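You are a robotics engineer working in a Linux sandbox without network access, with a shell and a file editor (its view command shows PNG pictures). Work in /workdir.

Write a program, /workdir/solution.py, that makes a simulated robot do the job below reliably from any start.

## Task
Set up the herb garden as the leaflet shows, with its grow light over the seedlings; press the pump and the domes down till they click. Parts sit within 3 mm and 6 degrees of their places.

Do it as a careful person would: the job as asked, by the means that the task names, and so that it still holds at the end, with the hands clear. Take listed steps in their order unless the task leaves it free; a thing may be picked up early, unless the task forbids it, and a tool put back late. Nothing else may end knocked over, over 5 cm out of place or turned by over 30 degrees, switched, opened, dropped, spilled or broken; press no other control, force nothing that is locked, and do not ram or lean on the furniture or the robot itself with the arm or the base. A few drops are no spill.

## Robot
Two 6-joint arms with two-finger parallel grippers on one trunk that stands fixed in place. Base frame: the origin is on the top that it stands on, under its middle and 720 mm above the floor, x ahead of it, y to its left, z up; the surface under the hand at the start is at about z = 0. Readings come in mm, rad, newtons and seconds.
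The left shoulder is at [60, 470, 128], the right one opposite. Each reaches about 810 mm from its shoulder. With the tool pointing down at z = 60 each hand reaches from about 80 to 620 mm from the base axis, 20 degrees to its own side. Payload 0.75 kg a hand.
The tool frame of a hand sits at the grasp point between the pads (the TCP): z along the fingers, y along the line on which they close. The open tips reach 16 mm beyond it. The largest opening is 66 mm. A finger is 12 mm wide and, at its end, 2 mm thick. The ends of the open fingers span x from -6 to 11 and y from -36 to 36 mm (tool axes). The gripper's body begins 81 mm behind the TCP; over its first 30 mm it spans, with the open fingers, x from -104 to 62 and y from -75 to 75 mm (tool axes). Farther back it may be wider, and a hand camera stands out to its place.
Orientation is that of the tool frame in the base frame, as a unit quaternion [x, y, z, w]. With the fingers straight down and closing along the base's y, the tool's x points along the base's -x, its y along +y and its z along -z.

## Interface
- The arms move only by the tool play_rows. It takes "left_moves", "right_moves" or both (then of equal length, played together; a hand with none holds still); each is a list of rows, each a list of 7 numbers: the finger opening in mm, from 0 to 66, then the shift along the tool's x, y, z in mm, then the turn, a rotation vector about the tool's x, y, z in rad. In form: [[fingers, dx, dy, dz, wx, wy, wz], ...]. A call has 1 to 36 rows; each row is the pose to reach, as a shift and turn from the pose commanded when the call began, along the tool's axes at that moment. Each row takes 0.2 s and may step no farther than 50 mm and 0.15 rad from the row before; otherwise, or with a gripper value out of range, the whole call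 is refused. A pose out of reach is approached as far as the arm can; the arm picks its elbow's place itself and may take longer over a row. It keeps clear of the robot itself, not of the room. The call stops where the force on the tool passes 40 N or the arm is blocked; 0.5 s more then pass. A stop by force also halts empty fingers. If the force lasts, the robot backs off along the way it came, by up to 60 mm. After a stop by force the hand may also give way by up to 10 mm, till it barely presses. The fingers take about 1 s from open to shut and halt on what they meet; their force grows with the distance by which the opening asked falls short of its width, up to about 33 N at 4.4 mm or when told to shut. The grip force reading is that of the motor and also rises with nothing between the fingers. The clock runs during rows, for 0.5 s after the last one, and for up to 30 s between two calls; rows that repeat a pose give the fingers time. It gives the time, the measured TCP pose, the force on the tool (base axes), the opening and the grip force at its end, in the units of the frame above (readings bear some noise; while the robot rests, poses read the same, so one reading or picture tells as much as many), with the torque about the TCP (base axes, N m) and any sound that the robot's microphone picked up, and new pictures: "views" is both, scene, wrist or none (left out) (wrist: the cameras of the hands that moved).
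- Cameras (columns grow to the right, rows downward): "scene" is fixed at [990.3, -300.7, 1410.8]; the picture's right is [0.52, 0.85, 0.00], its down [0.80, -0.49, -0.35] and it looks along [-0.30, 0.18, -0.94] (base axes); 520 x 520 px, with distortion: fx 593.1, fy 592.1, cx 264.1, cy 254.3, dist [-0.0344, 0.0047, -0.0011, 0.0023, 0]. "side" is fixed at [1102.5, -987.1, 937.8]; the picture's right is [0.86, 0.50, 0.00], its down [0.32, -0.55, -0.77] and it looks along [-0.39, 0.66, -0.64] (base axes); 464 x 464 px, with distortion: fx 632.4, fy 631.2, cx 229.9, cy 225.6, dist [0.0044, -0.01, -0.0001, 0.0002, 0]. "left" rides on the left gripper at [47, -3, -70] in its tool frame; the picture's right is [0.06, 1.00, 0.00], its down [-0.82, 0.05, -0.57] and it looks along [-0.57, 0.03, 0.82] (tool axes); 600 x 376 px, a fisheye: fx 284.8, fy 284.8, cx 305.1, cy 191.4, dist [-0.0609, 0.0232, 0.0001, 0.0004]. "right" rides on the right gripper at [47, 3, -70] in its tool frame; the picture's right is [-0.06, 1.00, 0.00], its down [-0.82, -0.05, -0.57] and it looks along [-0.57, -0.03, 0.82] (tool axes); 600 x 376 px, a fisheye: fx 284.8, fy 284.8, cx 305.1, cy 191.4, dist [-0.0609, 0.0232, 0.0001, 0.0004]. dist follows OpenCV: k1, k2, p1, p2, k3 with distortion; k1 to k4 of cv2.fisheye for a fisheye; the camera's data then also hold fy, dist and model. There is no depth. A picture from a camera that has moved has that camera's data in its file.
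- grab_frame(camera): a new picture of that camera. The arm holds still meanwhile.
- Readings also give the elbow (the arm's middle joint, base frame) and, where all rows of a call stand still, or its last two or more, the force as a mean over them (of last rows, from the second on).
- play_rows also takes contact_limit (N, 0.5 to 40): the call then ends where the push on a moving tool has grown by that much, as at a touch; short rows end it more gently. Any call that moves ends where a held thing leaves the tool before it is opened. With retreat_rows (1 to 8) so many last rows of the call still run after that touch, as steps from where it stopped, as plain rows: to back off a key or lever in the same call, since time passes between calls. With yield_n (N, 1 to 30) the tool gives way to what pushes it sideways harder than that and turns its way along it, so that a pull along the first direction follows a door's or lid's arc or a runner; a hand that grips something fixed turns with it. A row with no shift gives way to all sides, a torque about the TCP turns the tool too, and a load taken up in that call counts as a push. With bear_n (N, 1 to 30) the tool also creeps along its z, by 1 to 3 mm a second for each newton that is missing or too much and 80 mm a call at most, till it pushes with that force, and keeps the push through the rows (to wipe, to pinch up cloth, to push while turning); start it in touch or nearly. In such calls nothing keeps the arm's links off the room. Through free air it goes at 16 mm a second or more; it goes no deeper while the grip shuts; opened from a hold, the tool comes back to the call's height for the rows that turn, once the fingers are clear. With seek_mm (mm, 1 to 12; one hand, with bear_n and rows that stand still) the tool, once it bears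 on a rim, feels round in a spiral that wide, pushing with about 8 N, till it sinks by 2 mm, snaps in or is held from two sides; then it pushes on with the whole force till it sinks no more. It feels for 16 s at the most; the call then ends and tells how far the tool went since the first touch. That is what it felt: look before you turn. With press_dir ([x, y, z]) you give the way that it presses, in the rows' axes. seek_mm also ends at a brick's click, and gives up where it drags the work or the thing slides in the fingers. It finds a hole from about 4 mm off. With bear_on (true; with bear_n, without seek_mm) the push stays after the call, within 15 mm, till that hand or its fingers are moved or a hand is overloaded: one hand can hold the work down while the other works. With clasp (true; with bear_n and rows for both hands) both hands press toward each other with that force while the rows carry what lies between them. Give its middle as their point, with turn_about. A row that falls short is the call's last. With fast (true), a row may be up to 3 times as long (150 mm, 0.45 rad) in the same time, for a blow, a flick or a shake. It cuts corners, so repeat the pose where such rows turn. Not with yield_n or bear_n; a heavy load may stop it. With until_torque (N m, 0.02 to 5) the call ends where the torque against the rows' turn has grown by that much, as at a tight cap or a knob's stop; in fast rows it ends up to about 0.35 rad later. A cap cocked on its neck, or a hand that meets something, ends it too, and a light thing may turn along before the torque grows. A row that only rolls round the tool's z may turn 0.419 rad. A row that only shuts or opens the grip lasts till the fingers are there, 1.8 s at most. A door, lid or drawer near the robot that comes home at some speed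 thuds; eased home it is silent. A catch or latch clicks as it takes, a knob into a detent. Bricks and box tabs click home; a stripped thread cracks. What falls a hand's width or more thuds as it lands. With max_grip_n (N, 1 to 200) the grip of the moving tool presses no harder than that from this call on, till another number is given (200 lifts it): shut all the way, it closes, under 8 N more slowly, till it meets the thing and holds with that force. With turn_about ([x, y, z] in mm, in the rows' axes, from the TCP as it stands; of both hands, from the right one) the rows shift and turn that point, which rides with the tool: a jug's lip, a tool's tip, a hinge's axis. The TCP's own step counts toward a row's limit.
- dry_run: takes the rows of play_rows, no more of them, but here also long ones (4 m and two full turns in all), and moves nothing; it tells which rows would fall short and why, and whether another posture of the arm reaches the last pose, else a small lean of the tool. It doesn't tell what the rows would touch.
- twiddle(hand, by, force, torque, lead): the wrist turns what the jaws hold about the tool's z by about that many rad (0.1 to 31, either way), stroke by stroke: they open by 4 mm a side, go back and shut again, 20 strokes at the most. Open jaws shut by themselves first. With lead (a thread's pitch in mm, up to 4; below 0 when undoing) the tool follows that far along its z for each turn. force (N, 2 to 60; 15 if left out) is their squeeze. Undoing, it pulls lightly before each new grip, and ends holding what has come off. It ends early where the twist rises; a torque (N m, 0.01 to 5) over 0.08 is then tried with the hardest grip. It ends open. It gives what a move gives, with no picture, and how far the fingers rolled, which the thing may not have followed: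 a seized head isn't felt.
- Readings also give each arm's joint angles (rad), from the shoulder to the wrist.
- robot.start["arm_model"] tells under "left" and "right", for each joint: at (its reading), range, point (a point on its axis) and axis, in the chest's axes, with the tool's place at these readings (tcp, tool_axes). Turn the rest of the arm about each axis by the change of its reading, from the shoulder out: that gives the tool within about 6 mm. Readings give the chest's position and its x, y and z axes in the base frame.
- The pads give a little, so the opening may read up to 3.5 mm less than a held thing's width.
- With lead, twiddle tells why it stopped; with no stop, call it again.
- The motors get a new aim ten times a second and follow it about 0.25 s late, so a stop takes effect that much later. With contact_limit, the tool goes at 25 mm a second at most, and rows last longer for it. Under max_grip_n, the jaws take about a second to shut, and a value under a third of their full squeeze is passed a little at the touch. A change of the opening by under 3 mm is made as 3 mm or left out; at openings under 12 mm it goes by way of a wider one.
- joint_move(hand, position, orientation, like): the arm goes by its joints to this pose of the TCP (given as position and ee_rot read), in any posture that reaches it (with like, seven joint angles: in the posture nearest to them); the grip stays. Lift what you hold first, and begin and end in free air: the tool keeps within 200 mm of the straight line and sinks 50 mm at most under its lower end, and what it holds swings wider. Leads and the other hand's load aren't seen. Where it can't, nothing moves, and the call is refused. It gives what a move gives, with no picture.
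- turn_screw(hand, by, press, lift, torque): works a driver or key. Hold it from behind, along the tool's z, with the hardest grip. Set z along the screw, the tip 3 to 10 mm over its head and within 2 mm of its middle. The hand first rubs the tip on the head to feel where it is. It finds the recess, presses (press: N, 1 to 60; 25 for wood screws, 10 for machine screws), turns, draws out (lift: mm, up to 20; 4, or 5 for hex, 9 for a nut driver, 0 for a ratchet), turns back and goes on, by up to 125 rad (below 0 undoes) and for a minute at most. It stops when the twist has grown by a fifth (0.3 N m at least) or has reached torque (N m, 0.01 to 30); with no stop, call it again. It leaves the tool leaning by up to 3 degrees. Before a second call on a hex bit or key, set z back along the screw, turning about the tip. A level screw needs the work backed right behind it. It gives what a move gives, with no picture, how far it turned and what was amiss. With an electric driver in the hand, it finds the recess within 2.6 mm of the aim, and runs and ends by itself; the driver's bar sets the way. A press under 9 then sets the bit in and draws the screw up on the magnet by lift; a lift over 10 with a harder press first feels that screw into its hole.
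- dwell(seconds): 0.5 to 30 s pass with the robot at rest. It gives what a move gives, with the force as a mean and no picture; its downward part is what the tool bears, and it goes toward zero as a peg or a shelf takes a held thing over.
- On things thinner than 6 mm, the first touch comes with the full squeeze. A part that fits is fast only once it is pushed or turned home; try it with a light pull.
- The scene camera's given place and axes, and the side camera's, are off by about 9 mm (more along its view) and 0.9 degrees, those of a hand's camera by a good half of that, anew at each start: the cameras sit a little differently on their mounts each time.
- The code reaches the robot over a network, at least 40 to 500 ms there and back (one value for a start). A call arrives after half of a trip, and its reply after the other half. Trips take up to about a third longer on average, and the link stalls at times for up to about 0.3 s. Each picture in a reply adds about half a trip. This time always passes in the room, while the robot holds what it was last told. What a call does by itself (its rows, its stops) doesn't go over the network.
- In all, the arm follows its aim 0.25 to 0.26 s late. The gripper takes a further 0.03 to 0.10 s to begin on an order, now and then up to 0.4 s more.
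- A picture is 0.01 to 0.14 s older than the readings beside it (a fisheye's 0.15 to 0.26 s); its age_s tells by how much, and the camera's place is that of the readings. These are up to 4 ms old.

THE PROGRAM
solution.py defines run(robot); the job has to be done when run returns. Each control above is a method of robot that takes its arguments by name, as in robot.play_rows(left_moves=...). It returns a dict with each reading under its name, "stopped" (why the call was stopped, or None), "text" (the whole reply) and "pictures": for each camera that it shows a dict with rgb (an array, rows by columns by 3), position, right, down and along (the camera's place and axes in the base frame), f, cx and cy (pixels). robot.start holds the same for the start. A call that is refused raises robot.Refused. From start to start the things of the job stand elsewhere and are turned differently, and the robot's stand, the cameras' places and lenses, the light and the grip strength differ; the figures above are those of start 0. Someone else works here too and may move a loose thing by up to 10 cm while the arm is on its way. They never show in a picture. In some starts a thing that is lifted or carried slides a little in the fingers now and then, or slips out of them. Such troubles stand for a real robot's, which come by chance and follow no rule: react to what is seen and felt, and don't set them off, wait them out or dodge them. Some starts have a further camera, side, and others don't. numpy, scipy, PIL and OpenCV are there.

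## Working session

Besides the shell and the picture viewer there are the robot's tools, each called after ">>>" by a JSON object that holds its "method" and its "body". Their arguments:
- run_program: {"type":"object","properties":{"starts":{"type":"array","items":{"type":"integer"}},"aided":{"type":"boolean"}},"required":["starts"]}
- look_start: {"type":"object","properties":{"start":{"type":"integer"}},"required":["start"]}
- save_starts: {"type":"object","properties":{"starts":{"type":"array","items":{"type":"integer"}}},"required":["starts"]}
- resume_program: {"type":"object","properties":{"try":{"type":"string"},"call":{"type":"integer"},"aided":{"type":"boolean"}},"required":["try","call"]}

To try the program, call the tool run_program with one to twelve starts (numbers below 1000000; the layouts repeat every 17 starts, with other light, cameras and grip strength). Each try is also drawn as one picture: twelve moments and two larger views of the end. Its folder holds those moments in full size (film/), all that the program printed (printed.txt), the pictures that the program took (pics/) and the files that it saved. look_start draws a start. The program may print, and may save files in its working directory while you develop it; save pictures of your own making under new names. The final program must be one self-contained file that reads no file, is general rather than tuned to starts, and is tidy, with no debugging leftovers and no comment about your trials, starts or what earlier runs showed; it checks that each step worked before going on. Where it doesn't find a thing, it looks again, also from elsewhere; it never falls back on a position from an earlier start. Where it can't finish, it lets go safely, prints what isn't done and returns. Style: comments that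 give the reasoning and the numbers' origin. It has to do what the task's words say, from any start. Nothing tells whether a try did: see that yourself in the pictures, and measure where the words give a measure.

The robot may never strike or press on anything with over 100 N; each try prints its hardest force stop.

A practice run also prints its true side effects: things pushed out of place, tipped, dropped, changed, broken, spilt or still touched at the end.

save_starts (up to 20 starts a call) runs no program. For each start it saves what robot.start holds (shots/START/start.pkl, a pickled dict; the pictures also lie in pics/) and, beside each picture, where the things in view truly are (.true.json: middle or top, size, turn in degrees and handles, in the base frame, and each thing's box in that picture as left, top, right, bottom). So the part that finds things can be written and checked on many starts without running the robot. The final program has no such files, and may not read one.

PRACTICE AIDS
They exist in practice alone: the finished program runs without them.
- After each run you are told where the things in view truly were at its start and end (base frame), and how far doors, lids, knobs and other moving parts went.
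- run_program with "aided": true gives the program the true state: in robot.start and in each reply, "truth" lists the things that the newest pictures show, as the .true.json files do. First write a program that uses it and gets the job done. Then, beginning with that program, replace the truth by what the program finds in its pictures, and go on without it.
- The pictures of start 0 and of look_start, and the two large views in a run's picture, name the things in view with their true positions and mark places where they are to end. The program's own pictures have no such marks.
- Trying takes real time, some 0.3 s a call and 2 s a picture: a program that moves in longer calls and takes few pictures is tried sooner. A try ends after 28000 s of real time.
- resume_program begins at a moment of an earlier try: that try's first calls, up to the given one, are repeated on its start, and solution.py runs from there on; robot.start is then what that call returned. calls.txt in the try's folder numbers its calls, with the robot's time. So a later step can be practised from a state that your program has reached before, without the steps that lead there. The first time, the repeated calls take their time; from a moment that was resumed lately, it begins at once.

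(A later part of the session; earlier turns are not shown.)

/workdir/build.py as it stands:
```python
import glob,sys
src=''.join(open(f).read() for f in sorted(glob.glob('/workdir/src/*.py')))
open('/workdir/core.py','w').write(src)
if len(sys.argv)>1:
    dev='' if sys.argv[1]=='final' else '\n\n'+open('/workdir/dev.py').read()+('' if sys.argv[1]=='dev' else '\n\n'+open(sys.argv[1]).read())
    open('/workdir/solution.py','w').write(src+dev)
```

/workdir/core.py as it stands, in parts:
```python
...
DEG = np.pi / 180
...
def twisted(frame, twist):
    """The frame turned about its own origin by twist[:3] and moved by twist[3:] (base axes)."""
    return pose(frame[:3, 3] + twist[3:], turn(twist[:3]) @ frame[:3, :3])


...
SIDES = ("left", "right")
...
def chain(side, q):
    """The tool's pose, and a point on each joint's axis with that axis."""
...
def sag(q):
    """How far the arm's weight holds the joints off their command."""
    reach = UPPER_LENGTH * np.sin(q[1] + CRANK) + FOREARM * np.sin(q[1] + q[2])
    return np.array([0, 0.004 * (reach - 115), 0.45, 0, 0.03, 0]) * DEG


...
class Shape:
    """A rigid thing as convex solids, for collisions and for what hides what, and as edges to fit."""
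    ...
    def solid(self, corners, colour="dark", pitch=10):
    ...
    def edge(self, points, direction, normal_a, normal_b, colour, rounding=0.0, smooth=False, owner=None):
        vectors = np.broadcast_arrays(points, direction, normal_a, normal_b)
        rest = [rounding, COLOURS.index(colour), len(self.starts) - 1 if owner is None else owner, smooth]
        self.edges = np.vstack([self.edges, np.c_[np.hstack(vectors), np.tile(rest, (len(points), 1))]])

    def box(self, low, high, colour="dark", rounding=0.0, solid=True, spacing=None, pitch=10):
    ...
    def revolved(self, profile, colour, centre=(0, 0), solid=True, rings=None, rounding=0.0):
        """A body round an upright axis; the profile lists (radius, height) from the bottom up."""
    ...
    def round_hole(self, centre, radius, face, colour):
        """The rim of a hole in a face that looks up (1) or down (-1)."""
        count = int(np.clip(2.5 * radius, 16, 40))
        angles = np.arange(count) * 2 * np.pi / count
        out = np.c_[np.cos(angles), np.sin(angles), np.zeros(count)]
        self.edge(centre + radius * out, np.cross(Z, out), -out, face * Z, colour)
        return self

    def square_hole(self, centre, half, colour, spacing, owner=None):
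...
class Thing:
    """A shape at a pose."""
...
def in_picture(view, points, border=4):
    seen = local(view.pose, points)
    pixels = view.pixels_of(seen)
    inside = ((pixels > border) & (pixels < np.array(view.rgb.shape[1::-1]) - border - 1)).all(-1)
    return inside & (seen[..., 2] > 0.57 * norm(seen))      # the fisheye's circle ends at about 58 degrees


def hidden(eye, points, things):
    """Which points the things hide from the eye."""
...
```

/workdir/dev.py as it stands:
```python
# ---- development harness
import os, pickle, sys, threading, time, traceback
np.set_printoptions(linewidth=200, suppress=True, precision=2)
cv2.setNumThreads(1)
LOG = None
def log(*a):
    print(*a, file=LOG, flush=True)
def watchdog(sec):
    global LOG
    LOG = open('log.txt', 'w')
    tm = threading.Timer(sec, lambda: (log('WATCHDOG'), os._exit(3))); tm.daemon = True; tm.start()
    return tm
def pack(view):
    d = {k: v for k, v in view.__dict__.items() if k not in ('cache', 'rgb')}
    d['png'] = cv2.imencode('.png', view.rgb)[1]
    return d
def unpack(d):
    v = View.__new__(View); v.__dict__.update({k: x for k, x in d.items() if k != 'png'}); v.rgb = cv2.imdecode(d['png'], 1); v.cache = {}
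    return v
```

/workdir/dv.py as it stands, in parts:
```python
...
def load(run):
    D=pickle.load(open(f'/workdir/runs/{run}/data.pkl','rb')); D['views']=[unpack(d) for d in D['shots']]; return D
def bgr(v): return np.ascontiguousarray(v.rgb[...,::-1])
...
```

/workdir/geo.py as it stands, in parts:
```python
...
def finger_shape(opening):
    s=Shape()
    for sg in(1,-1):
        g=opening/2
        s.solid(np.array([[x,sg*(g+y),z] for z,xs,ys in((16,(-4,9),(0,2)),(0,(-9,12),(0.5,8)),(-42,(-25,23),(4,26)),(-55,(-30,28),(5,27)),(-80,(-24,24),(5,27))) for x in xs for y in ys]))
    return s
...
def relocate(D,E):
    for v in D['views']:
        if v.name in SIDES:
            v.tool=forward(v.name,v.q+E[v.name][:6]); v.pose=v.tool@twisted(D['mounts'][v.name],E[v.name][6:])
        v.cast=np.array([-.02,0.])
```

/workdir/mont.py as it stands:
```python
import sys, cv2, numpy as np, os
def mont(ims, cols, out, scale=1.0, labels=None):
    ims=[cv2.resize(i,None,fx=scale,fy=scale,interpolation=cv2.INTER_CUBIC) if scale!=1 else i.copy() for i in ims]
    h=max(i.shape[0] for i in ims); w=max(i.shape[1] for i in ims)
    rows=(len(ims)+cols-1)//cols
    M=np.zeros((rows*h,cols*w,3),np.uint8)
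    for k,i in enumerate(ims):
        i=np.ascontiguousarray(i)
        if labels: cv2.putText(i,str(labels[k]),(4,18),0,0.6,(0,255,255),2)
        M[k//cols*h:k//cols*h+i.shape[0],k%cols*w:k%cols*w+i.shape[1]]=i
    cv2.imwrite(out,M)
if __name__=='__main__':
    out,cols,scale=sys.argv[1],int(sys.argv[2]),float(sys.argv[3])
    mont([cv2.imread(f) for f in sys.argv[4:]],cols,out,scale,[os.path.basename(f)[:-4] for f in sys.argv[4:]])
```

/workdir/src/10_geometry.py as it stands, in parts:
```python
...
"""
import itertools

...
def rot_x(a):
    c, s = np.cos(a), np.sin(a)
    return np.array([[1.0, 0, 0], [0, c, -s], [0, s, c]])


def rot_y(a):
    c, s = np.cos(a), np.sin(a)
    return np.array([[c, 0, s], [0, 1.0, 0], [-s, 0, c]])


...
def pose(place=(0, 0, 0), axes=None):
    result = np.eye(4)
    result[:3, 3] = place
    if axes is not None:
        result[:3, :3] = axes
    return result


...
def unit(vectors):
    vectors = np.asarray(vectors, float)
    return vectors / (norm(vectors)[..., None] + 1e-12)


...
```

```bash
cd /workdir; cat runs/008_start0/log.txt | sed 's/  */ /g' | cut -c1-170
```

```text
hover [ 610.35 -120.96 51.85] dq [ 0.05 0.06 0.05 -0.08 -0.14 0.09] F [ 0.9 0.8 -0.3] [-0.03 0.05 -0.02] 
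settle [ 609.54 -119.23 38.28] dq [-0.02 -0.08 0.05 -0.04 -0.04 -0.03] F [ 5.3 4.3 -2.1] [-0.22 0.26 0.04] 
settle [ 609.13 -120.94 36.97] dq [ 0.01 -0.04 -0.12 -0. 0.05 0.03] F [-2.3 -0.2 -3.7] [ 0.09 -0.26 -0.02] 
settle [ 609.81 -119.19 40.04] dq [-0.02 -0.03 0.07 -0.04 -0.06 0. ] F [ 3.8 2.6 -1.2] [-0.12 0.19 -0.03] 
settle [ 611.05 -120.78 40.18] dq [ 0.02 -0. -0.01 0.15 0.09 -0.06] F [ 3.4 3. -2.9] [ 0.11 -0.25 0.02] 
down30 [ 610.22 -119.51 35.54] dq [-0.04 0.53 -0.05 0.09 -0.07 -0.29] F [-7.7 -4.8 -1.8] [ 0.11 -0.31 0.01] 
ff5 [ 607.5 -121.39 31. ] dq [ 0.04 1.65 0.56 -0.23 -0.11 -0.48] F [-2.02 -0.98 4.65] [0.13 0.27 0.09] 
ff10 [ 605.65 -122.39 29.33] dq [ 0.07 2.39 0.94 -0.59 0.36 -1.59] F [2.33 1.82 9.79] [ 0.06 0.82 -0.09] 
ff15 [ 603.83 -124.56 27.6 ] dq [ 0.15 3.2 1.26 -0.69 0.72 -3.58] F [ 6.52 4.2 15.71] [ 0.04 1.32 -0.57] 
ff20 [ 602.43 -125.52 26.61] dq [ 0.26 3.93 1.76 -1.37 1.15 -3.87] F [12.49 8.28 20.1 ] [-0.05 1.89 -0.62] 
ff25 [ 601.65 -126.32 25.58] dq [0. 0. 0. 0. 0. 0.] F [21.54 12.3 26.02] [0.1 0.35 0.09] stopped in row 4 (right hand): the force on the tool passed its limit at 40 N (th
j0 +1.5 [ 596.2 -117.14 26.8 ] dq [ 0.58 0.1 -0.02 -0.19 0.11 0.13] F [ 3.95 -0.77 1.47] [0.18 0.01 0.04] 
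j0 -1.5 [ 609.97 -138.97 26.48] dq [-0.16 0.08 -0.05 0.03 0.19 0.33] F [4.61 3.05 0.86] [-0.12 0.31 0.03] 
j3 +3.0 [ 599.24 -122.62 26.31] dq [ 0.12 0.08 -0.08 0.05 -0.02 0.25] F [1.87 0.94 0.33] [-0.12 0.12 0.01] 
j3 -3.0 [ 603.5 -128.28 28.02] dq [-0.25 0.18 0.11 -0.22 -0.08 -0.67] F [-5.03 -2.47 2.57] [ 0.31 0.08 -0.03] 
j4 +1.5 [ 597.3 -126.21 25.33] dq [-0.2 0.19 0.08 0.05 0.02 0.05] F [-0.58 0.59 0.25] [ 0.06 -0.24 -0.04] 
j4 -1.5 [ 605.05 -122.68 31.01] dq [-0.12 0.18 0.07 -0.14 -0.04 0.33] F [4.07 2.86 1.46] [-0.13 0.29 -0.03] 
j2 +0.6 [ 600.77 -125.71 26.03] dq [-0.1 0.2 0.23 0.06 0.35 -0.06] F [8.21 4.73 1.82] [0.2 0.03 0.01] 
j2 -0.6 [ 601.39 -125.38 28.12] dq [ 0.02 0.2 -0.51 -0.59 -0.19 0.76] F [-8.87 -4.62 -0.57] [-0.1 0.03 0.01] 
relax [ 609.25 -121.45 34.41] dq [ 0.18 0.12 -0.3 -0.5 -0.25 0.33] F [-2. -1.9 -0.7] [-0.06 0.32 -0.06] 
up [ 609.47 -120.04 38.47] dq [-0. -0.07 0.07 -0.03 -0.15 0.06] F [ 8.4 4.2 -0.2] [-0.16 0.24 0.02] 
near [ 609.67 -119.5 36.23] dq [-0.01 -0.01 -0.09 -0.03 0.09 0.14] F [ 4.8 4.3 -0.2] [-0.17 0.19 0. ] 
bear10 [ 617.17 -116.79 34.2 ] dq [ 0.18 -0.66 -0.65 -0.72 4.3 -0.14] F [ 1.35 -0.38 8.98] [0.27 1.06 0.41] 
bear20 [ 625.94 -116.54 33.79] dq [ 0.62 -1.36 -0.7 -1.67 7.73 -1.43] F [-3.97 -5.61 19.92] [0.42 1.98 0.42] 
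off [ 607.38 -121.4 105.14] dq [ 0.09 4.29 6.36 0.34 -12.27 -0.38] F [ 0.5 -0.1 -6.7] [ 0.19 -0.13 -0.02] 
hover [ 590.54 -150.87 51.69] dq [ 0.03 0.06 0.02 0.06 -0.04 -0.02] F [-7.2 -2.7 -1.7] [ 0.1 -0.15 -0.15] 
settle [ 589. -149.09 40.26] dq [-0.01 0.01 -0.02 -0.14 -0.07 0.14] F [-1.4 -0.4 -0.6] [ 0.1 -0.11 -0.12] 
settle [ 590.43 -150.24 39.84] dq [-0.01 0.02 -0.05 0.08 0.11 -0.03] F [11. 5.2 0. ] [-0.05 0.22 0.14] 
settle [ 589.56 -149.31 40.13] dq [-0.01 0.01 -0.03 -0.09 0.01 0.02] F [ 3.8 2.1 -1.6] [ 0.07 0.06 -0.03] 
settle [ 589.39 -150.1 39.98] dq [ 0.02 0.01 -0.02 -0.09 -0.07 0.09] F [4.5 1.5 0. ] [0.05 0.2 0.07] 
down30 [ 589.35 -150.6 29.39] dq [-0.04 0.15 -0.34 0.21 0.22 -0.27] F [-6.1 -3.2 -0.8] [ 0.08 -0.02 -0.03] 
down25 [ 590.43 -150.94 25.19] dq [ 0.09 0.08 -0.14 -0.04 0.12 -0.05] F [-1.5 -1.1 -0.5] [-0.02 -0.05 -0.06] 
down20 [ 590.8 -150.67 21. ] dq [ 0.03 0.09 0.05 0.25 0.05 -0.08] F [10.1 3.7 1. ] [-0.1 0.18 0.13] 
down15 [ 590.03 -150.4 16.5 ] dq [ 0.06 0.17 -0.06 -0.05 -0.1 0.03] F [2.4 0.6 0.4] [0.03 0.19 0.1 ] 
down10 [ 591.55 -150.02 16.34] dq [ 0.09 0.52 0.14 -0.06 -0.14 -0.11] F [-8.1 -4.9 4.3] [0.07 0.11 0.05] 
ff5 [ 591.23 -149.82 16.02] dq [-0.26 1.87 0.56 -1.2 0.48 -0.16] F [-1.93 0.79 11.15] [0.13 0.18 0.08] 
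ff10 [ 590.77 -149.62 16.56] dq [-0.52 2.63 1.25 -2.26 0.69 -0.33] F [ 4.76 6.08 14.3 ] [0.43 0.39 0.01] 
ff15 [ 590.21 -151.74 16.65] dq [-0.73 3.6 1.6 -2.68 1.06 -1.25] F [13.86 11.22 21.22] [0.58 0.9 0.11] 
ff20 [ 589.45 -153.08 16.48] dq [-0.91 4.37 2.21 -3.52 1.07 -1.57] F [ 7.97 10.4 25.32] [ 0.67 0.57 -0.16] 
ff25 [ 589.1 -154.24 15.97] dq [0. 0. 0. 0. 0. 0.] F [12.92 15.06 32.23] [-0.15 0.09 0.09] stopped in row 4 (right hand): the force on the tool passed its limit at 42 N (
j0 +1.5 [ 584.16 -146.61 16.14] dq [ 0.71 -0.01 0.05 -0.16 -0.2 0.58] F [ 1.45 -2.71 -0.09] [ 0.25 -0.15 0.21] 
j0 -1.5 [ 596.36 -167.37 16.13] dq [-0.02 -0.01 0.03 -0.29 -0.22 0.36] F [ 1.16 1.47 -0.34] [-0.05 -0.27 -0.11] 
j3 +3.0 [ 587.25 -149.67 17.67] dq [ 0.14 0.02 -0.29 0.05 0.04 0.07] F [7.59 3.31 0.19] [-0.1 0.07 0.1 ] 
j3 -3.0 [ 587.65 -152.89 16.62] dq [-0.58 0.21 0.06 -1.06 -0.01 -0.03] F [-1.05 3. 1.5 ] [ 0.22 -0.22 -0.15] 
j4 +1.5 [ 584.74 -153.82 17.43] dq [-0. 0.19 0.14 -0.21 -0.06 0.17] F [-1.13 0.48 0.61] [-0.03 -0.24 -0.14] 
j4 -1.5 [ 593.32 -153.68 19.11] dq [ 0.01 0.18 -0.06 -0.12 -0.24 0.21] F [5.87 2.78 0.86] [-0.09 0.18 0.14] 
j2 +0.6 [ 588.17 -154.53 16.18] dq [ 0.01 0.15 0.36 -0.06 -0.04 0.1 ] F [7.08 3.3 1.36] [-0.05 -0.11 -0.02] 
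j2 -0.6 [ 588.81 -153.57 18.23] dq [-0. 0.2 -0.6 -0.24 -0.16 0.19] F [-6.65 -2.61 -0.57] [-0.12 0.17 0.14] 
relax [ 592.02 -148.23 26.22] dq [-0.14 0.86 0.21 0.27 -0.37 -0.11] F [-0.8 -0.2 3.7] [-0.12 0.18 0.09] 
up [ 587.7 -150.12 34.51] dq [-0.01 -0.15 -0.11 -0.09 -0.05 0.11] F [-6.7 -2.1 -2.8] [ 0.07 -0.17 -0.12] 
near [ 592.34 -149.17 20.17] dq [-0.01 0. 0.12 0.01 -0.05 0.09] F [8.9 5.2 0.6] [-0.11 0.15 0.13] 
bear10 [ 597.7 -147.21 16.07] dq [ 0.09 -0.56 -0.42 -2.35 2.56 2.42] F [-0.36 -1.68 9.69] [-0.16 0.26 0.16] 
bear20 [ 601.45 -145.74 15.99] dq [ 0.17 -0.85 -0.43 -3.79 3.78 3.86] F [-12.57 -8.59 21.26] [-0.21 0.4 0.2 ] 
off [ 589.84 -151.01 102.43] dq [ 0.03 5.25 7.28 6.06 -11.98 -10.08] F [-0.5 -0.9 -5.7] [ 0.17 -0.17 -0.12] 
hover [ 350.9 -129.81 51.14] dq [ 0.01 -0.02 0.13 0.06 -0.12 -0.08] F [-0.5 -1.3 -1.6] [0.05 0.03 0.01] 
settle [ 349.56 -129.42 40.27] dq [-0.05 0.01 0.01 0.04 0. -0.03] F [-2.6 -3.5 -1.6] [0.13 0. 0. ] 
settle [ 349.32 -129.2 40.12] dq [-0.05 -0. 0.02 0. -0.01 -0.05] F [-0.6 0.7 0.3] [-0.24 0.1 0.03] 
settle [ 350.11 -130.24 40.22] dq [ 0.01 -0. 0.03 0.01 -0.06 -0.02] F [-1.9 -3.3 -1.2] [-0.09 -0.02 0.04] 
settle [ 350.15 -129.72 40.32] dq [ 0.01 0.01 0.02 -0.04 0. -0.02] F [ 2.7 1.9 -0.3] [-0.18 0.21 0. ] 
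down30 [ 350.54 -130.08 29.69] dq [ 0.01 -0.17 0.22 0.13 -0.22 0.28] F [ 1.6 1.8 -0.2] [-0.04 0.11 -0.02] 
down25 [ 350.14 -130.2 24.96] dq [ 0.03 0.02 -0.03 -0. 0.04 -0.01] F [ 1.6 0.9 -0.9] [ 0. -0.1 0.03] 
down20 [ 349.16 -130.53 19.52] dq [ 0.02 -0.03 -0.06 -0.16 -0.15 0.08] F [-4.6 -3.4 -0.8] [-0.09 -0.03 0. ] 
down15 [ 350.76 -129.78 16.25] dq [ 0.01 0.12 0.07 0.13 -0. -0.07] F [3. 3.2 2.7] [-0.11 0.02 0.01] 
down10 [ 350.57 -129.69 16.27] dq [ 0. 0.63 0.3 0.07 -0.71 -0.07] F [-3.5 -4.6 6.5] [ 0.13 -0.13 0. ] 
ff5 [ 350.8 -129.83 16.53] dq [ 0.01 1.65 0.35 0.06 -0.04 0.01] F [-3.2 -4.13 9.2 ] [ 0.15 -0.04 0.01] 
ff10 [ 350.7 -129.95 16.27] dq [0.01 2.14 0.62 0.07 0.03 0.01] F [ 2.99 2.63 18.76] [-0.11 0.37 0. ] 
ff15 [ 350.57 -129.89 16.32] dq [0.02 2.63 0.94 0.02 0.03 0.07] F [ 1.1 0.36 21.39] [0.06 0.04 0.07] 
ff20 [ 350.57 -129.94 16.32] dq [0.02 3.12 1.26 0.02 0.04 0.08] F [ 0.7 0.02 25.59] [ 0.31 -0.1 -0.01] 
ff25 [ 350.57 -129.94 16.32] dq [0.02 3.6 1.58 0.03 0.05 0.08] F [ 5.14 4.25 32.42] [-0.01 0.35 -0.03] 
j0 +1.5 [ 350.82 -130.2 16.56] dq [ 1.31 3.66 1.54 0.71 0.08 -0.31] F [11.64 2.2 33.36] [-0.04 0.4 -0.15] 
j0 -1.5 [ 350.88 -130.3 16.51] dq [-1.08 3.66 1.52 -0.85 0.1 0.55] F [ 1.35 10.22 32.38] [-0.13 0.24 0.24] 
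j3 +3.0 [ 350.9 -130.38 16.55] dq [0.84 3.7 1.45 1.08 0.16 0.31] F [ 3.65 -4.13 27.17] [-0.12 -0.27 0.13] 
j3 -3.0 [ 350.65 -129.73 16.74] dq [-0.65 3.69 1.52 -1.25 0.16 -0.3 ] F [-4.4 1.8 28.64] [ 0.33 0.3 -0.2 ] 
j4 +1.5 [ 350.54 -130.97 16.37] dq [ 0.02 3.62 1.57 0.25 1.34 -0.28] F [ 3.77 3.6 21.02] [ 0.47 -0.28 -0.01] 
j4 -1.5 [ 349.74 -130.95 16.45] dq [0. 0. 0. 0. 0. 0.] F [-2.37 -3.72 38.05] [ 0.18 -0.25 0.02] stopped in row 3 (right hand): the force on the tool passed its limit at 4
j2 +0.6 [ 349.78 -131.42 16.15] dq [0. 0. 0. 0. 0. 0.] F [ 6.62 7.93 32.96] [-0.2 0.1 0.02] stopped in row 4 (right hand): the force on the tool passed its limit at 41 N 
j2 -0.6 [ 349.77 -131.41 16.3 ] dq [ 0. 3.71 0.78 0.19 -0.13 -0.41] F [-2.34 -4.71 28.02] [-0.03 0.42 -0.07] 
relax [ 350. -130.99 16.45] dq [-0.01 0.12 -0.17 0.16 -0.16 0.18] F [-1.5 -0.8 1.6] [-0.07 0.01 0.03] 
up [ 348.18 -130.66 37.01] dq [-0.06 -0.08 -0.12 0.02 0.05 -0. ] F [-4.3 -3.5 -2.9] [ 0.13 -0.22 0.02] 
near [ 351.18 -130.22 17.97] dq [ 0. -0.07 0.09 0.1 -0.13 -0.15] F [-2.6 -2.4 -1.8] [ 0.25 -0.13 -0.03] 
bear10 [ 353.25 -126.94 16.04] dq [ 0.01 -0.06 -0.36 -0.11 1.77 -0.02] F [-0.91 -1.31 12.41] [-0.22 0.27 0.02] 
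bear20 [ 353.24 -126.6 16.11] dq [ 0.01 0.05 -0.55 -0.18 2.11 0.05] F [-2.31 -3.16 22.94] [-0.34 0.5 0.03] 
off [ 349.8 -132.01 133.8 ] dq [ 0.1 7.43 11.73 -0.13 -20.52 0.03] F [ 1.4 0.4 -6.8] [ 0.17 -0.14 0.01] 
```

```bash
cd /workdir; cat > /tmp/k.py <<'E'
import sys; sys.path.insert(0,'/workdir')
from dv import *
D=pickle.load(open('runs/008_start0/data.pkl','rb')); A=[];B=[]
for tag,c,q,F,M,mf in D:
    if not tag.startswith(('ff','j')) or np.abs(c+sag(q)-q).max()<1e-6: continue
    T,p,a=chain('right',q); F=np.array(mf) if mf is not None else F
    tau=np.sum(a*(np.cross(T[:3,3]-p,F)+1000*np.array(M)),1)/1000
    A.append(q-c-sag(q)); B.append(tau)
A=np.array(A);B=np.array(B)
for j in range(6):
    x=A[:,j]; y=B[:,j]; k=np.polyfit(x,y,1); r=np.corrcoef(x,y)[0,1]; print(j,'k%.0f/%.0f r%.2f sd%.2f'%(k[0],k[0]/r/r,r,y.std()),k[1])
for j in (0,3,4,5):
    o=np.argsort(A[:,j]); o=np.r_[o[:7],o[-7:]]; print(j,(A[o,j]/DEG).round(1),B[o,j].round(1))
E
python3 /tmp/k.py; head -c 900 runs/008_start0/calls.txt
```

```text
0 k155/167 r0.96 sd1.26 -0.0016305438982205916
1 k203/217 r0.97 sd5.83 0.040854428314091425
2 k308/348 r0.94 sd4.20 -0.7398194321444532
3 k59/64 r0.97 sd0.96 -0.03415371152426809
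4 k114/225 r0.71 sd1.16 -0.2900989397578933
5 k15/17 r0.96 sd0.28 0.03140424177380813
0 [-1.3 -0.8 -0.7 -0.6 -0.3 -0.2 -0.1  0.3  0.5  0.6  0.6  0.7  0.9  1.1] [-3.5 -2.3 -1.7 -1.8 -0.4 -0.5 -0.6  1.1  1.7  1.8  1.8  1.6  2.8  2.8]
3 [-1.1 -0.7 -0.2 -0.2 -0.1 -0.1 -0.1  1.1  1.2  1.3  1.4  2.3  2.7  3.5] [-1.1 -1.  -0.   0.1  0.1  0.   0.2  0.7  1.1  1.1  1.3  2.2  3.3  3.6]
4 [-1.3 -1.1 -1.1 -1.1 -0.7 -0.7 -0.5  0.1  0.1  0.2  0.2  0.2  0.2  0.2] [-1.6 -3.1 -2.8 -3.2 -2.  -1.4 -0.  -0.   1.3  1.6  1.8 -0.3 -0.5 -1. ]
5 [-0.8 -0.6 -0.6 -0.4 -0.3 -0.3 -0.3  0.5  0.7  1.2  1.6  1.6  3.6  3.9] [-0.  -0.2 -0.2 -0.   0.1  0.  -0.1  0.1  0.2  0.5  0.6  0.4  0.9  1.1]
1 1.8 s play_rows
2 3.7 s joint_move
3 6.8 s play_rows
4 8.1 s play_rows
5 9.4 s play_rows
6 10.7 s play_rows
7 11.9 s play_rows
8 13.2 s play_rows
9 14.4 s play_rows
10 15.7 s play_rows
11 17.1 s play_rows
12 18.4 s play_rows
13 19.9 s play_rows
14 21.4 s play_rows
15 22.8 s play_rows
16 24.3 s play_rows
17 25.6 s play_rows
18 27.0 s play_rows
19 28.5 s play_rows
20 30.0 s play_rows
21 31.5 s play_rows
22 33.0 s play_rows
23 34.4 s play_rows
24 35.9 s play_rows
25 37.4 s play_rows
26 38.4 s play_rows
27 39.7 s play_rows
28 41.0 s play_rows
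29 44.7 s play_rows
30 48.4 s play_rows
31 50.3 s play_rows
32 51.3 s joint_move
33 52.8 s joint_move
34 55.4 s play_rows
35 56.7 s play_rows
36 58.0 s play_rows
37 59.3 s play_rows
38 60.5 s play_rows
39 61.8 s play_rows
40 63.0 s play_rows
41 64.3 s play_rows
42 65.6 s play_rows
43 66.9 s play_rows
44 68.1 s play_rows
45 69.4 s play_rows
46 70.9 s p
```

```bash
cd /workdir
sed -i 's/^STIFFNESS = .*/STIFFNESS = np.array([160.0, 240, 290, 60, 140, 16]) * 1000     # N mm \/ rad/' src/40_arm.py
cat > src/55_parts.py <<'E'


# ------------------------------------------------------------------- parts
# The sizes are measured from close-up pictures. A part's origin is the middle of its underside as
# it stands in the garden. The tank's x runs from the light's socket toward the float's tube.

RIM, FLOOR = 85.0, 3.0
SOCKET, TUBE = np.array([-138.0, 0, 0]), np.array([103.0, -33, 0])
HOLES = (-68.0, 0.0, 68.0)


def tank_shape():
    length, width, wall = 124.5, 57.5, 3.5
    shape = Shape().box((-length, -width, 0), (length, width, RIM), "white", solid=False, spacing=7)
    edges = shape.edges         # the corners are rounded and the foot lies in shadow: only the rim is sharp
    shape.edges = edges[(edges[:, 2] == RIM) & ((np.abs(edges[:, 0]) < length - 6) | (np.abs(edges[:, 1]) < width - 6))]
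    shape.square_hole(RIM * Z, np.array([length, width]) - wall, "white", 7, owner=-1)
    shape.box((2 - length, 2 - width, 0), (length - 2, width - 2, FLOOR), "white")
    for sign in (1, -1):
        shape.box((1 - length, sign * (width - 1.75) - 1.5, 0), (length - 1, sign * (width - 1.75) + 1.5, RIM - 0.3), "white")
        shape.box((sign * (length - 1.75) - 1.5, 1 - width, 0), (sign * (length - 1.75) + 1.5, width - 1, RIM - 0.3), "white")
    shape.box(SOCKET + [-14, -14, 0], SOCKET + [14, 14, RIM], "white", rounding=0.9, spacing=3.9)
    shape.square_hole(SOCKET + RIM * Z, np.array([10.2, 10.2]), "white", 3.1)
    shape.box((-24.2, -19.2, FLOOR), (24.2, 19.2, 8), "mint", spacing=3.9)
    shape.square_hole(8 * Z, np.array([21.0, 16.0]), "mint", 3.1)
    return shape.revolved([(14.5, FLOOR), (14.5, 28)], "red", TUBE[:2]).round_hole(TUBE + 28 * Z, 12, 1, "red")


def deck_shape():
    shape = Shape().box((-120.5, -53.5, 0), (120.5, 53.5, 4), "mint", spacing=7)
    for height, face in ((0, -1), (4, 1)):
        shape.round_hole(TUBE + height * Z, 5, face, "mint")
        for x in HOLES:
            shape.round_hole(np.array([x, 0, height]), 24.2, face, "mint")
    for x in (111, -111):
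        shape.box((x - 2.8, -14, 4), (x + 2.8, 14, 22), "mint", rounding=0.9, spacing=3.9, pitch=5)
    return shape


def leaflet_shape():
    """The sheet leans back on its stand; the origin is the middle of its foot."""
    back = unit([-LEAFLET_LEAN, 0, 1])
    face, top = np.cross(Y, back), back * 265 / back[2]
    shape = Shape().solid(np.array([corner + y * Y for corner in (0 * X, top, top * [1, 0, 0]) for y in (-210, 210)]), "white")
    shape.edge(np.outer(np.arange(-200, 201, 10), Y), Y, face, -Z, "white")
    for sign in (1, -1):
        shape.edge(np.outer(np.arange(10, 300, 10), back) + sign * 210 * Y, back, face, -face + sign * 0.01 * Y, "white")
    return shape


LEAFLET_LEAN = 0.7
SHAPES = {
    "tank": tank_shape(),
    "deck": deck_shape(),
    "leaflet": leaflet_shape(),
    "pump": Shape().box((-20, -15, 0), (20, 15, 23.3), "dark", rounding=2.5, spacing=2.9, pitch=5)
                   .revolved([(4.2, 23.3), (4.2, 31)], "blue"),
    "float": Shape().revolved([(10.5, 0), (10.5, 17)], "white", rounding=1.5)
                    .revolved([(3.6, 17), (3.6, 104)], "red", rounding=2.5),
    "pot": Shape().revolved([(16, 0), (23.3, 40)], "dark").revolved([(27.5, 40), (27.5, 43)], "dark")
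                  .revolved([(23.2, 43), (23.2, 55)], "dark").round_hole(55 * Z, 20.3, 1, "dark"),
    "seedling": Shape().revolved([(12.9, 0), (19.1, 39), (19.1, 56)], "peat", rounding=1),
    "dome": Shape().revolved([(26.5, 0), (26.5, 30), (18.3, 47.4), (10, 50)], "glass", rings=[0, 1, 2])
                   .revolved([(6.8, 50), (6.8, 61.5)], "mint", rounding=1),
    "light": Shape().box((-9, -9, 0), (9, 9, 197), "metal", spacing=6.1)
                    .box((-8.5, -8.4, 197), (228.5, 8.4, 213), "white", rounding=1.5, spacing=6.1),
}
ROUND = ("float", "pot", "seedling", "dome")

# The ways in which each thing can rest on the table, the usual ones first.
ON_SIDE, OVER = rot_x(-90 * DEG), rot_x(180 * DEG)
RESTS = {
    "tank": [np.eye(3)], "deck": [np.eye(3)], "leaflet": [np.eye(3)],
    "pump": [np.eye(3), ON_SIDE, rot_y(90 * DEG), rot_x(153 * DEG)],
    "float": [np.eye(3), rot_y(94.5 * DEG)],
    "pot": [np.eye(3), rot_y(76 * DEG), OVER],
    "seedling": [np.eye(3), rot_y(81 * DEG)],
    "dome": [np.eye(3), rot_y(90 * DEG), rot_y(115 * DEG)],
    "light": [ON_SIDE, ON_SIDE.T],
}


def resting(kind, axes, place):
    """The pose in which a thing, so turned, has its middle over a place and its lowest point at its height."""
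    corners = SHAPES[kind].corners @ axes.T
    middle = (corners.min(0) + corners.max(0)) / 2
    return pose(place - np.r_[middle[:2], corners[:, 2].min()], axes)


@functools.cache
def hand_shape(opening):
    """The two fingers, then the rail, the camera, the bracket opposite to it and the wrist."""
    shape = Shape()
    sections = ((16, (-4, 9), (0, 2)), (0, (-9, 12), (0.5, 8)), (-42, (-25, 23), (4, 26)),
                (-55, (-30, 28), (5, 27)), (-80, (-24, 24), (5, 27)))
    for sign in (1, -1):
        shape.solid(np.array([[x, sign * (opening / 2 + y), z] for z, xs, ys in sections for x in xs for y in ys]), pitch=7)
    shape.box((-30, -77, -100), (30, 77, -79), pitch=12).box((30, -22, -111), (62, 22, -74), pitch=12)
    return shape.box((-104, -27, -150), (-30, 27, -90), pitch=18).box((-35, -32, -220), (35, 32, -100), pitch=24)
E
sed -i 's/^import itertools/import functools\nimport itertools/' src/10_geometry.py
python3 build.py; cat > /tmp/t1.py <<'E'
import sys; sys.path.insert(0,'/workdir')
from geo import *
D=load('005_start0'); V=D['views']; relocate(D,pickle.load(open('runs/005_start0/err.pkl','rb')))
for k,s in SHAPES.items(): print(k,len(s.edges),len(s.planes),len(s.skin))
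print(len(hand_shape(40).skin))
cal=[v for v in V if v.tag=='cal']
ims=[]
for v in cal:
    im=bgr(v)
    ims.append(im)
mont(ims,6,'view/a.png',0.55)
G=np.stack([*np.meshgrid(np.arange(250,720,45),np.arange(-640,641,80),indexing='ij'),np.full((11,17),20)],-1).reshape(-1,3)
c=sum((in_picture(v,G)&~hidden(v.place,G,[Thing('h',v.tool,hand_shape(66))])).astype(int) for v in cal)
print(c.reshape(11,17))
E
python3 /tmp/t1.py
```

```text
tank 848 56 1649
deck 568 18 387
leaflet 99 5 4128
pump 212 20 240
float 1164 28 35
pot 896 42 197
seedling 702 26 110
dome 859 52 164
light 320 12 320
882
[[0 0 0 0 0 0 0 0 0 0 0 0 0 0 0 0 0]
 [0 0 0 0 0 0 0 0 0 0 0 0 0 0 0 0 0]
 [0 0 0 0 0 0 0 0 0 0 0 0 0 0 0 0 0]
 [0 0 0 0 0 0 0 0 0 0 0 0 0 0 0 0 0]
 [0 0 0 0 0 0 0 0 0 0 0 0 0 0 0 0 0]
 [0 0 0 0 0 0 0 0 0 0 0 0 0 0 0 0 0]
 [0 0 0 0 0 0 0 0 0 0 0 0 0 0 0 0 0]
 [0 0 0 0 0 0 0 0 0 0 0 0 0 0 0 0 0]
 [0 0 0 0 0 0 0 0 0 0 0 0 0 0 0 0 0]
 [0 0 0 0 0 0 0 0 0 0 0 0 0 0 0 0 0]
 [0 0 0 0 0 0 0 0 0 0 0 0 0 0 0 0 0]]
```

View /workdir/view/a.png

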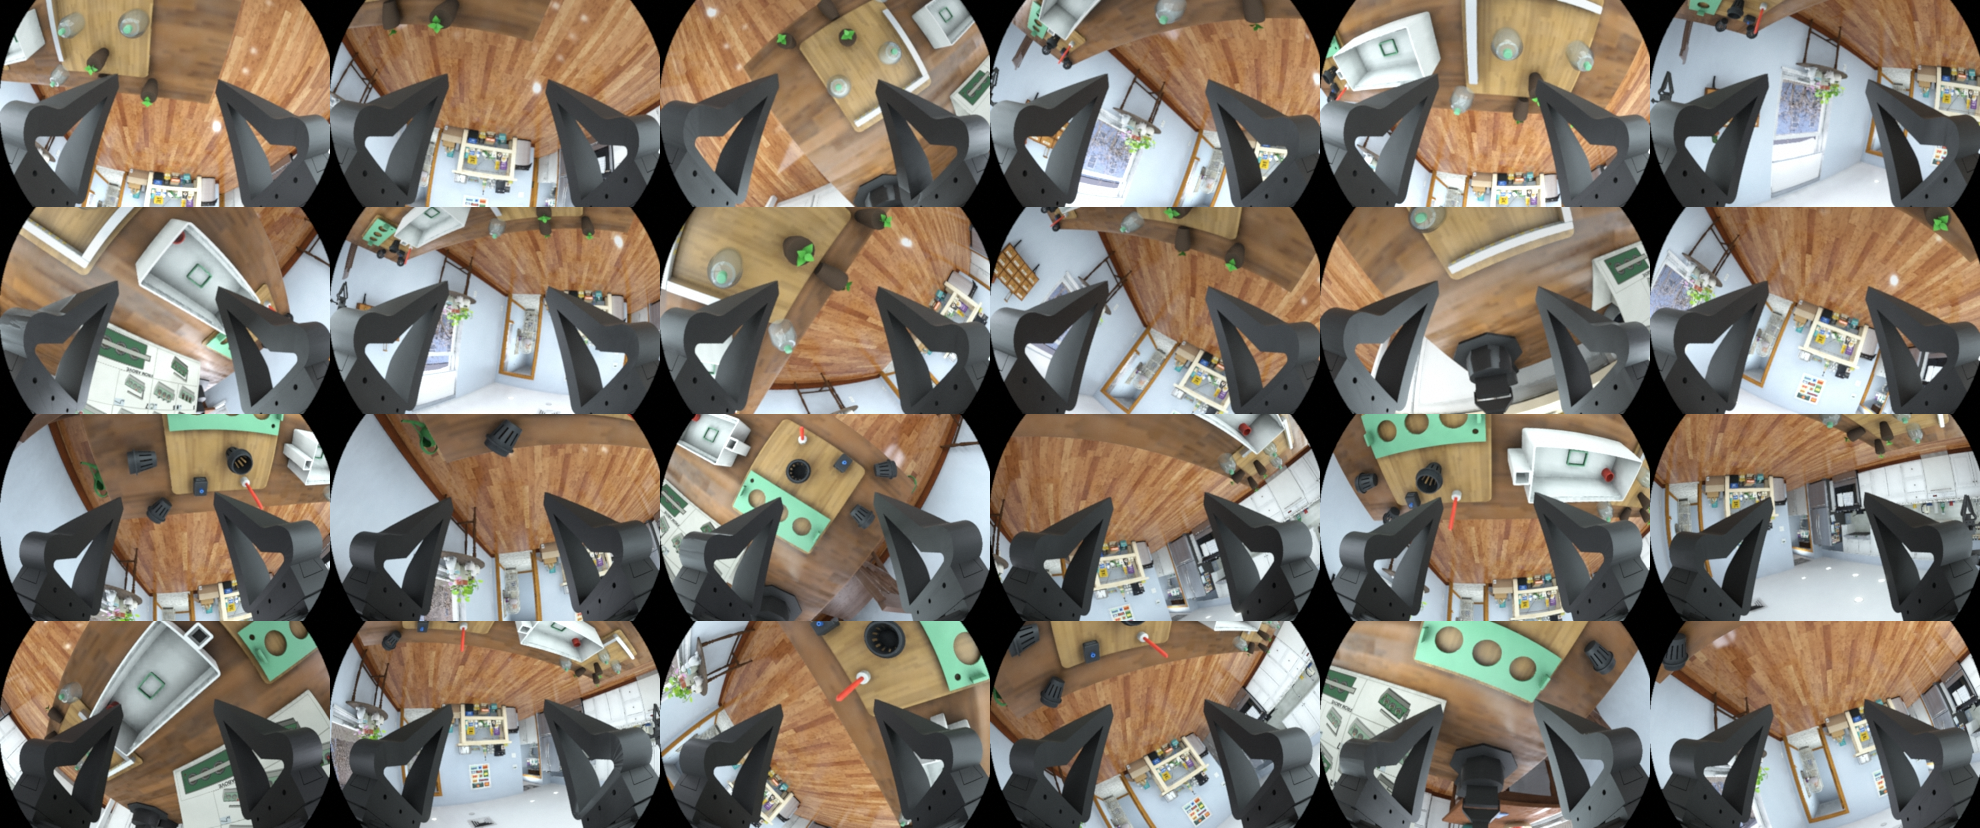

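```bash
cd /workdir; ls src; cat > /tmp/t1.py <<'E'
import sys; sys.path.insert(0,'/workdir')
from geo import *
D=load('005_start0'); V=D['views']; E=pickle.load(open('runs/005_start0/err.pkl','rb')); relocate(D,E)
for s in SIDES: print(s,E[s]*([1/DEG]*9+[1]*3), twisted(D['mounts'][s],E[s][6:])[:3,3])
cal=[v for v in V if v.tag=='cal']
G=np.stack([*np.meshgrid(np.arange(250,720,45),np.arange(-640,641,80),indexing='ij'),np.full((11,17),20)],-1).reshape(-1,3)
c=sum((in_picture(v,G)&~hidden(v.place,G,[Thing('h',v.tool,finger_shape(66))])).astype(int) for v in cal)
print(c.reshape(11,17))
E
python3 /tmp/t1.py
```

```text
10_geometry.py
20_camera.py
30_calibration.py
40_arm.py
50_shapes.py
55_parts.py
60_vision.py
left [ 1.16 -0.81  0.5  -4.69 -2.49 -0.6  -0.13  0.45 -0.09  1.2  -0.23 -5.94] [ 47.81  -2.52 -75.08]
right [ -0.37  -0.34   0.06   0.46  -1.65   2.28   0.29  -0.04   0.36   7.38   1.31 -10.22] [ 54.53   5.54 -80.38]
[[ 1  2  3  3  2  3  3  3  2  3  2  3  2  3  3  2  1]
 [ 1  1  3  3  2  3  3  3  3  3  3  3  2  3  3  1  1]
 [ 1  1  1  2  2  4  4  3  3  4  4  3  2  2  1  1  1]
 [ 5  3  3  3  2  5  5  4  5  5  5  5  2  3  2  1  4]
 [ 6  6  7  7  6  7  6  6  6  5  7  7  6  7  7  6  5]
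 [ 5  7  7  7  6  6  7  6  7  6  6  6  7  7  7  6  6]
 [ 5  6  8  6  7  7  6  8  7  9  7  7  8  6  7  6  4]
 [ 6  6  8  8  9 10 10 10  9  7  9 10  8  8  8  5  6]
 [ 6  9 10  9 12 12  9  9 10 11 10 12  9  9  8  6  6]
 [ 7 10  9 11 12 11 12 11 12 11 10 11 12 11  9  8  5]
 [ 7  9 12 12 11 12 11 13 11 12 11 12 13 13 12  9  6]]
```

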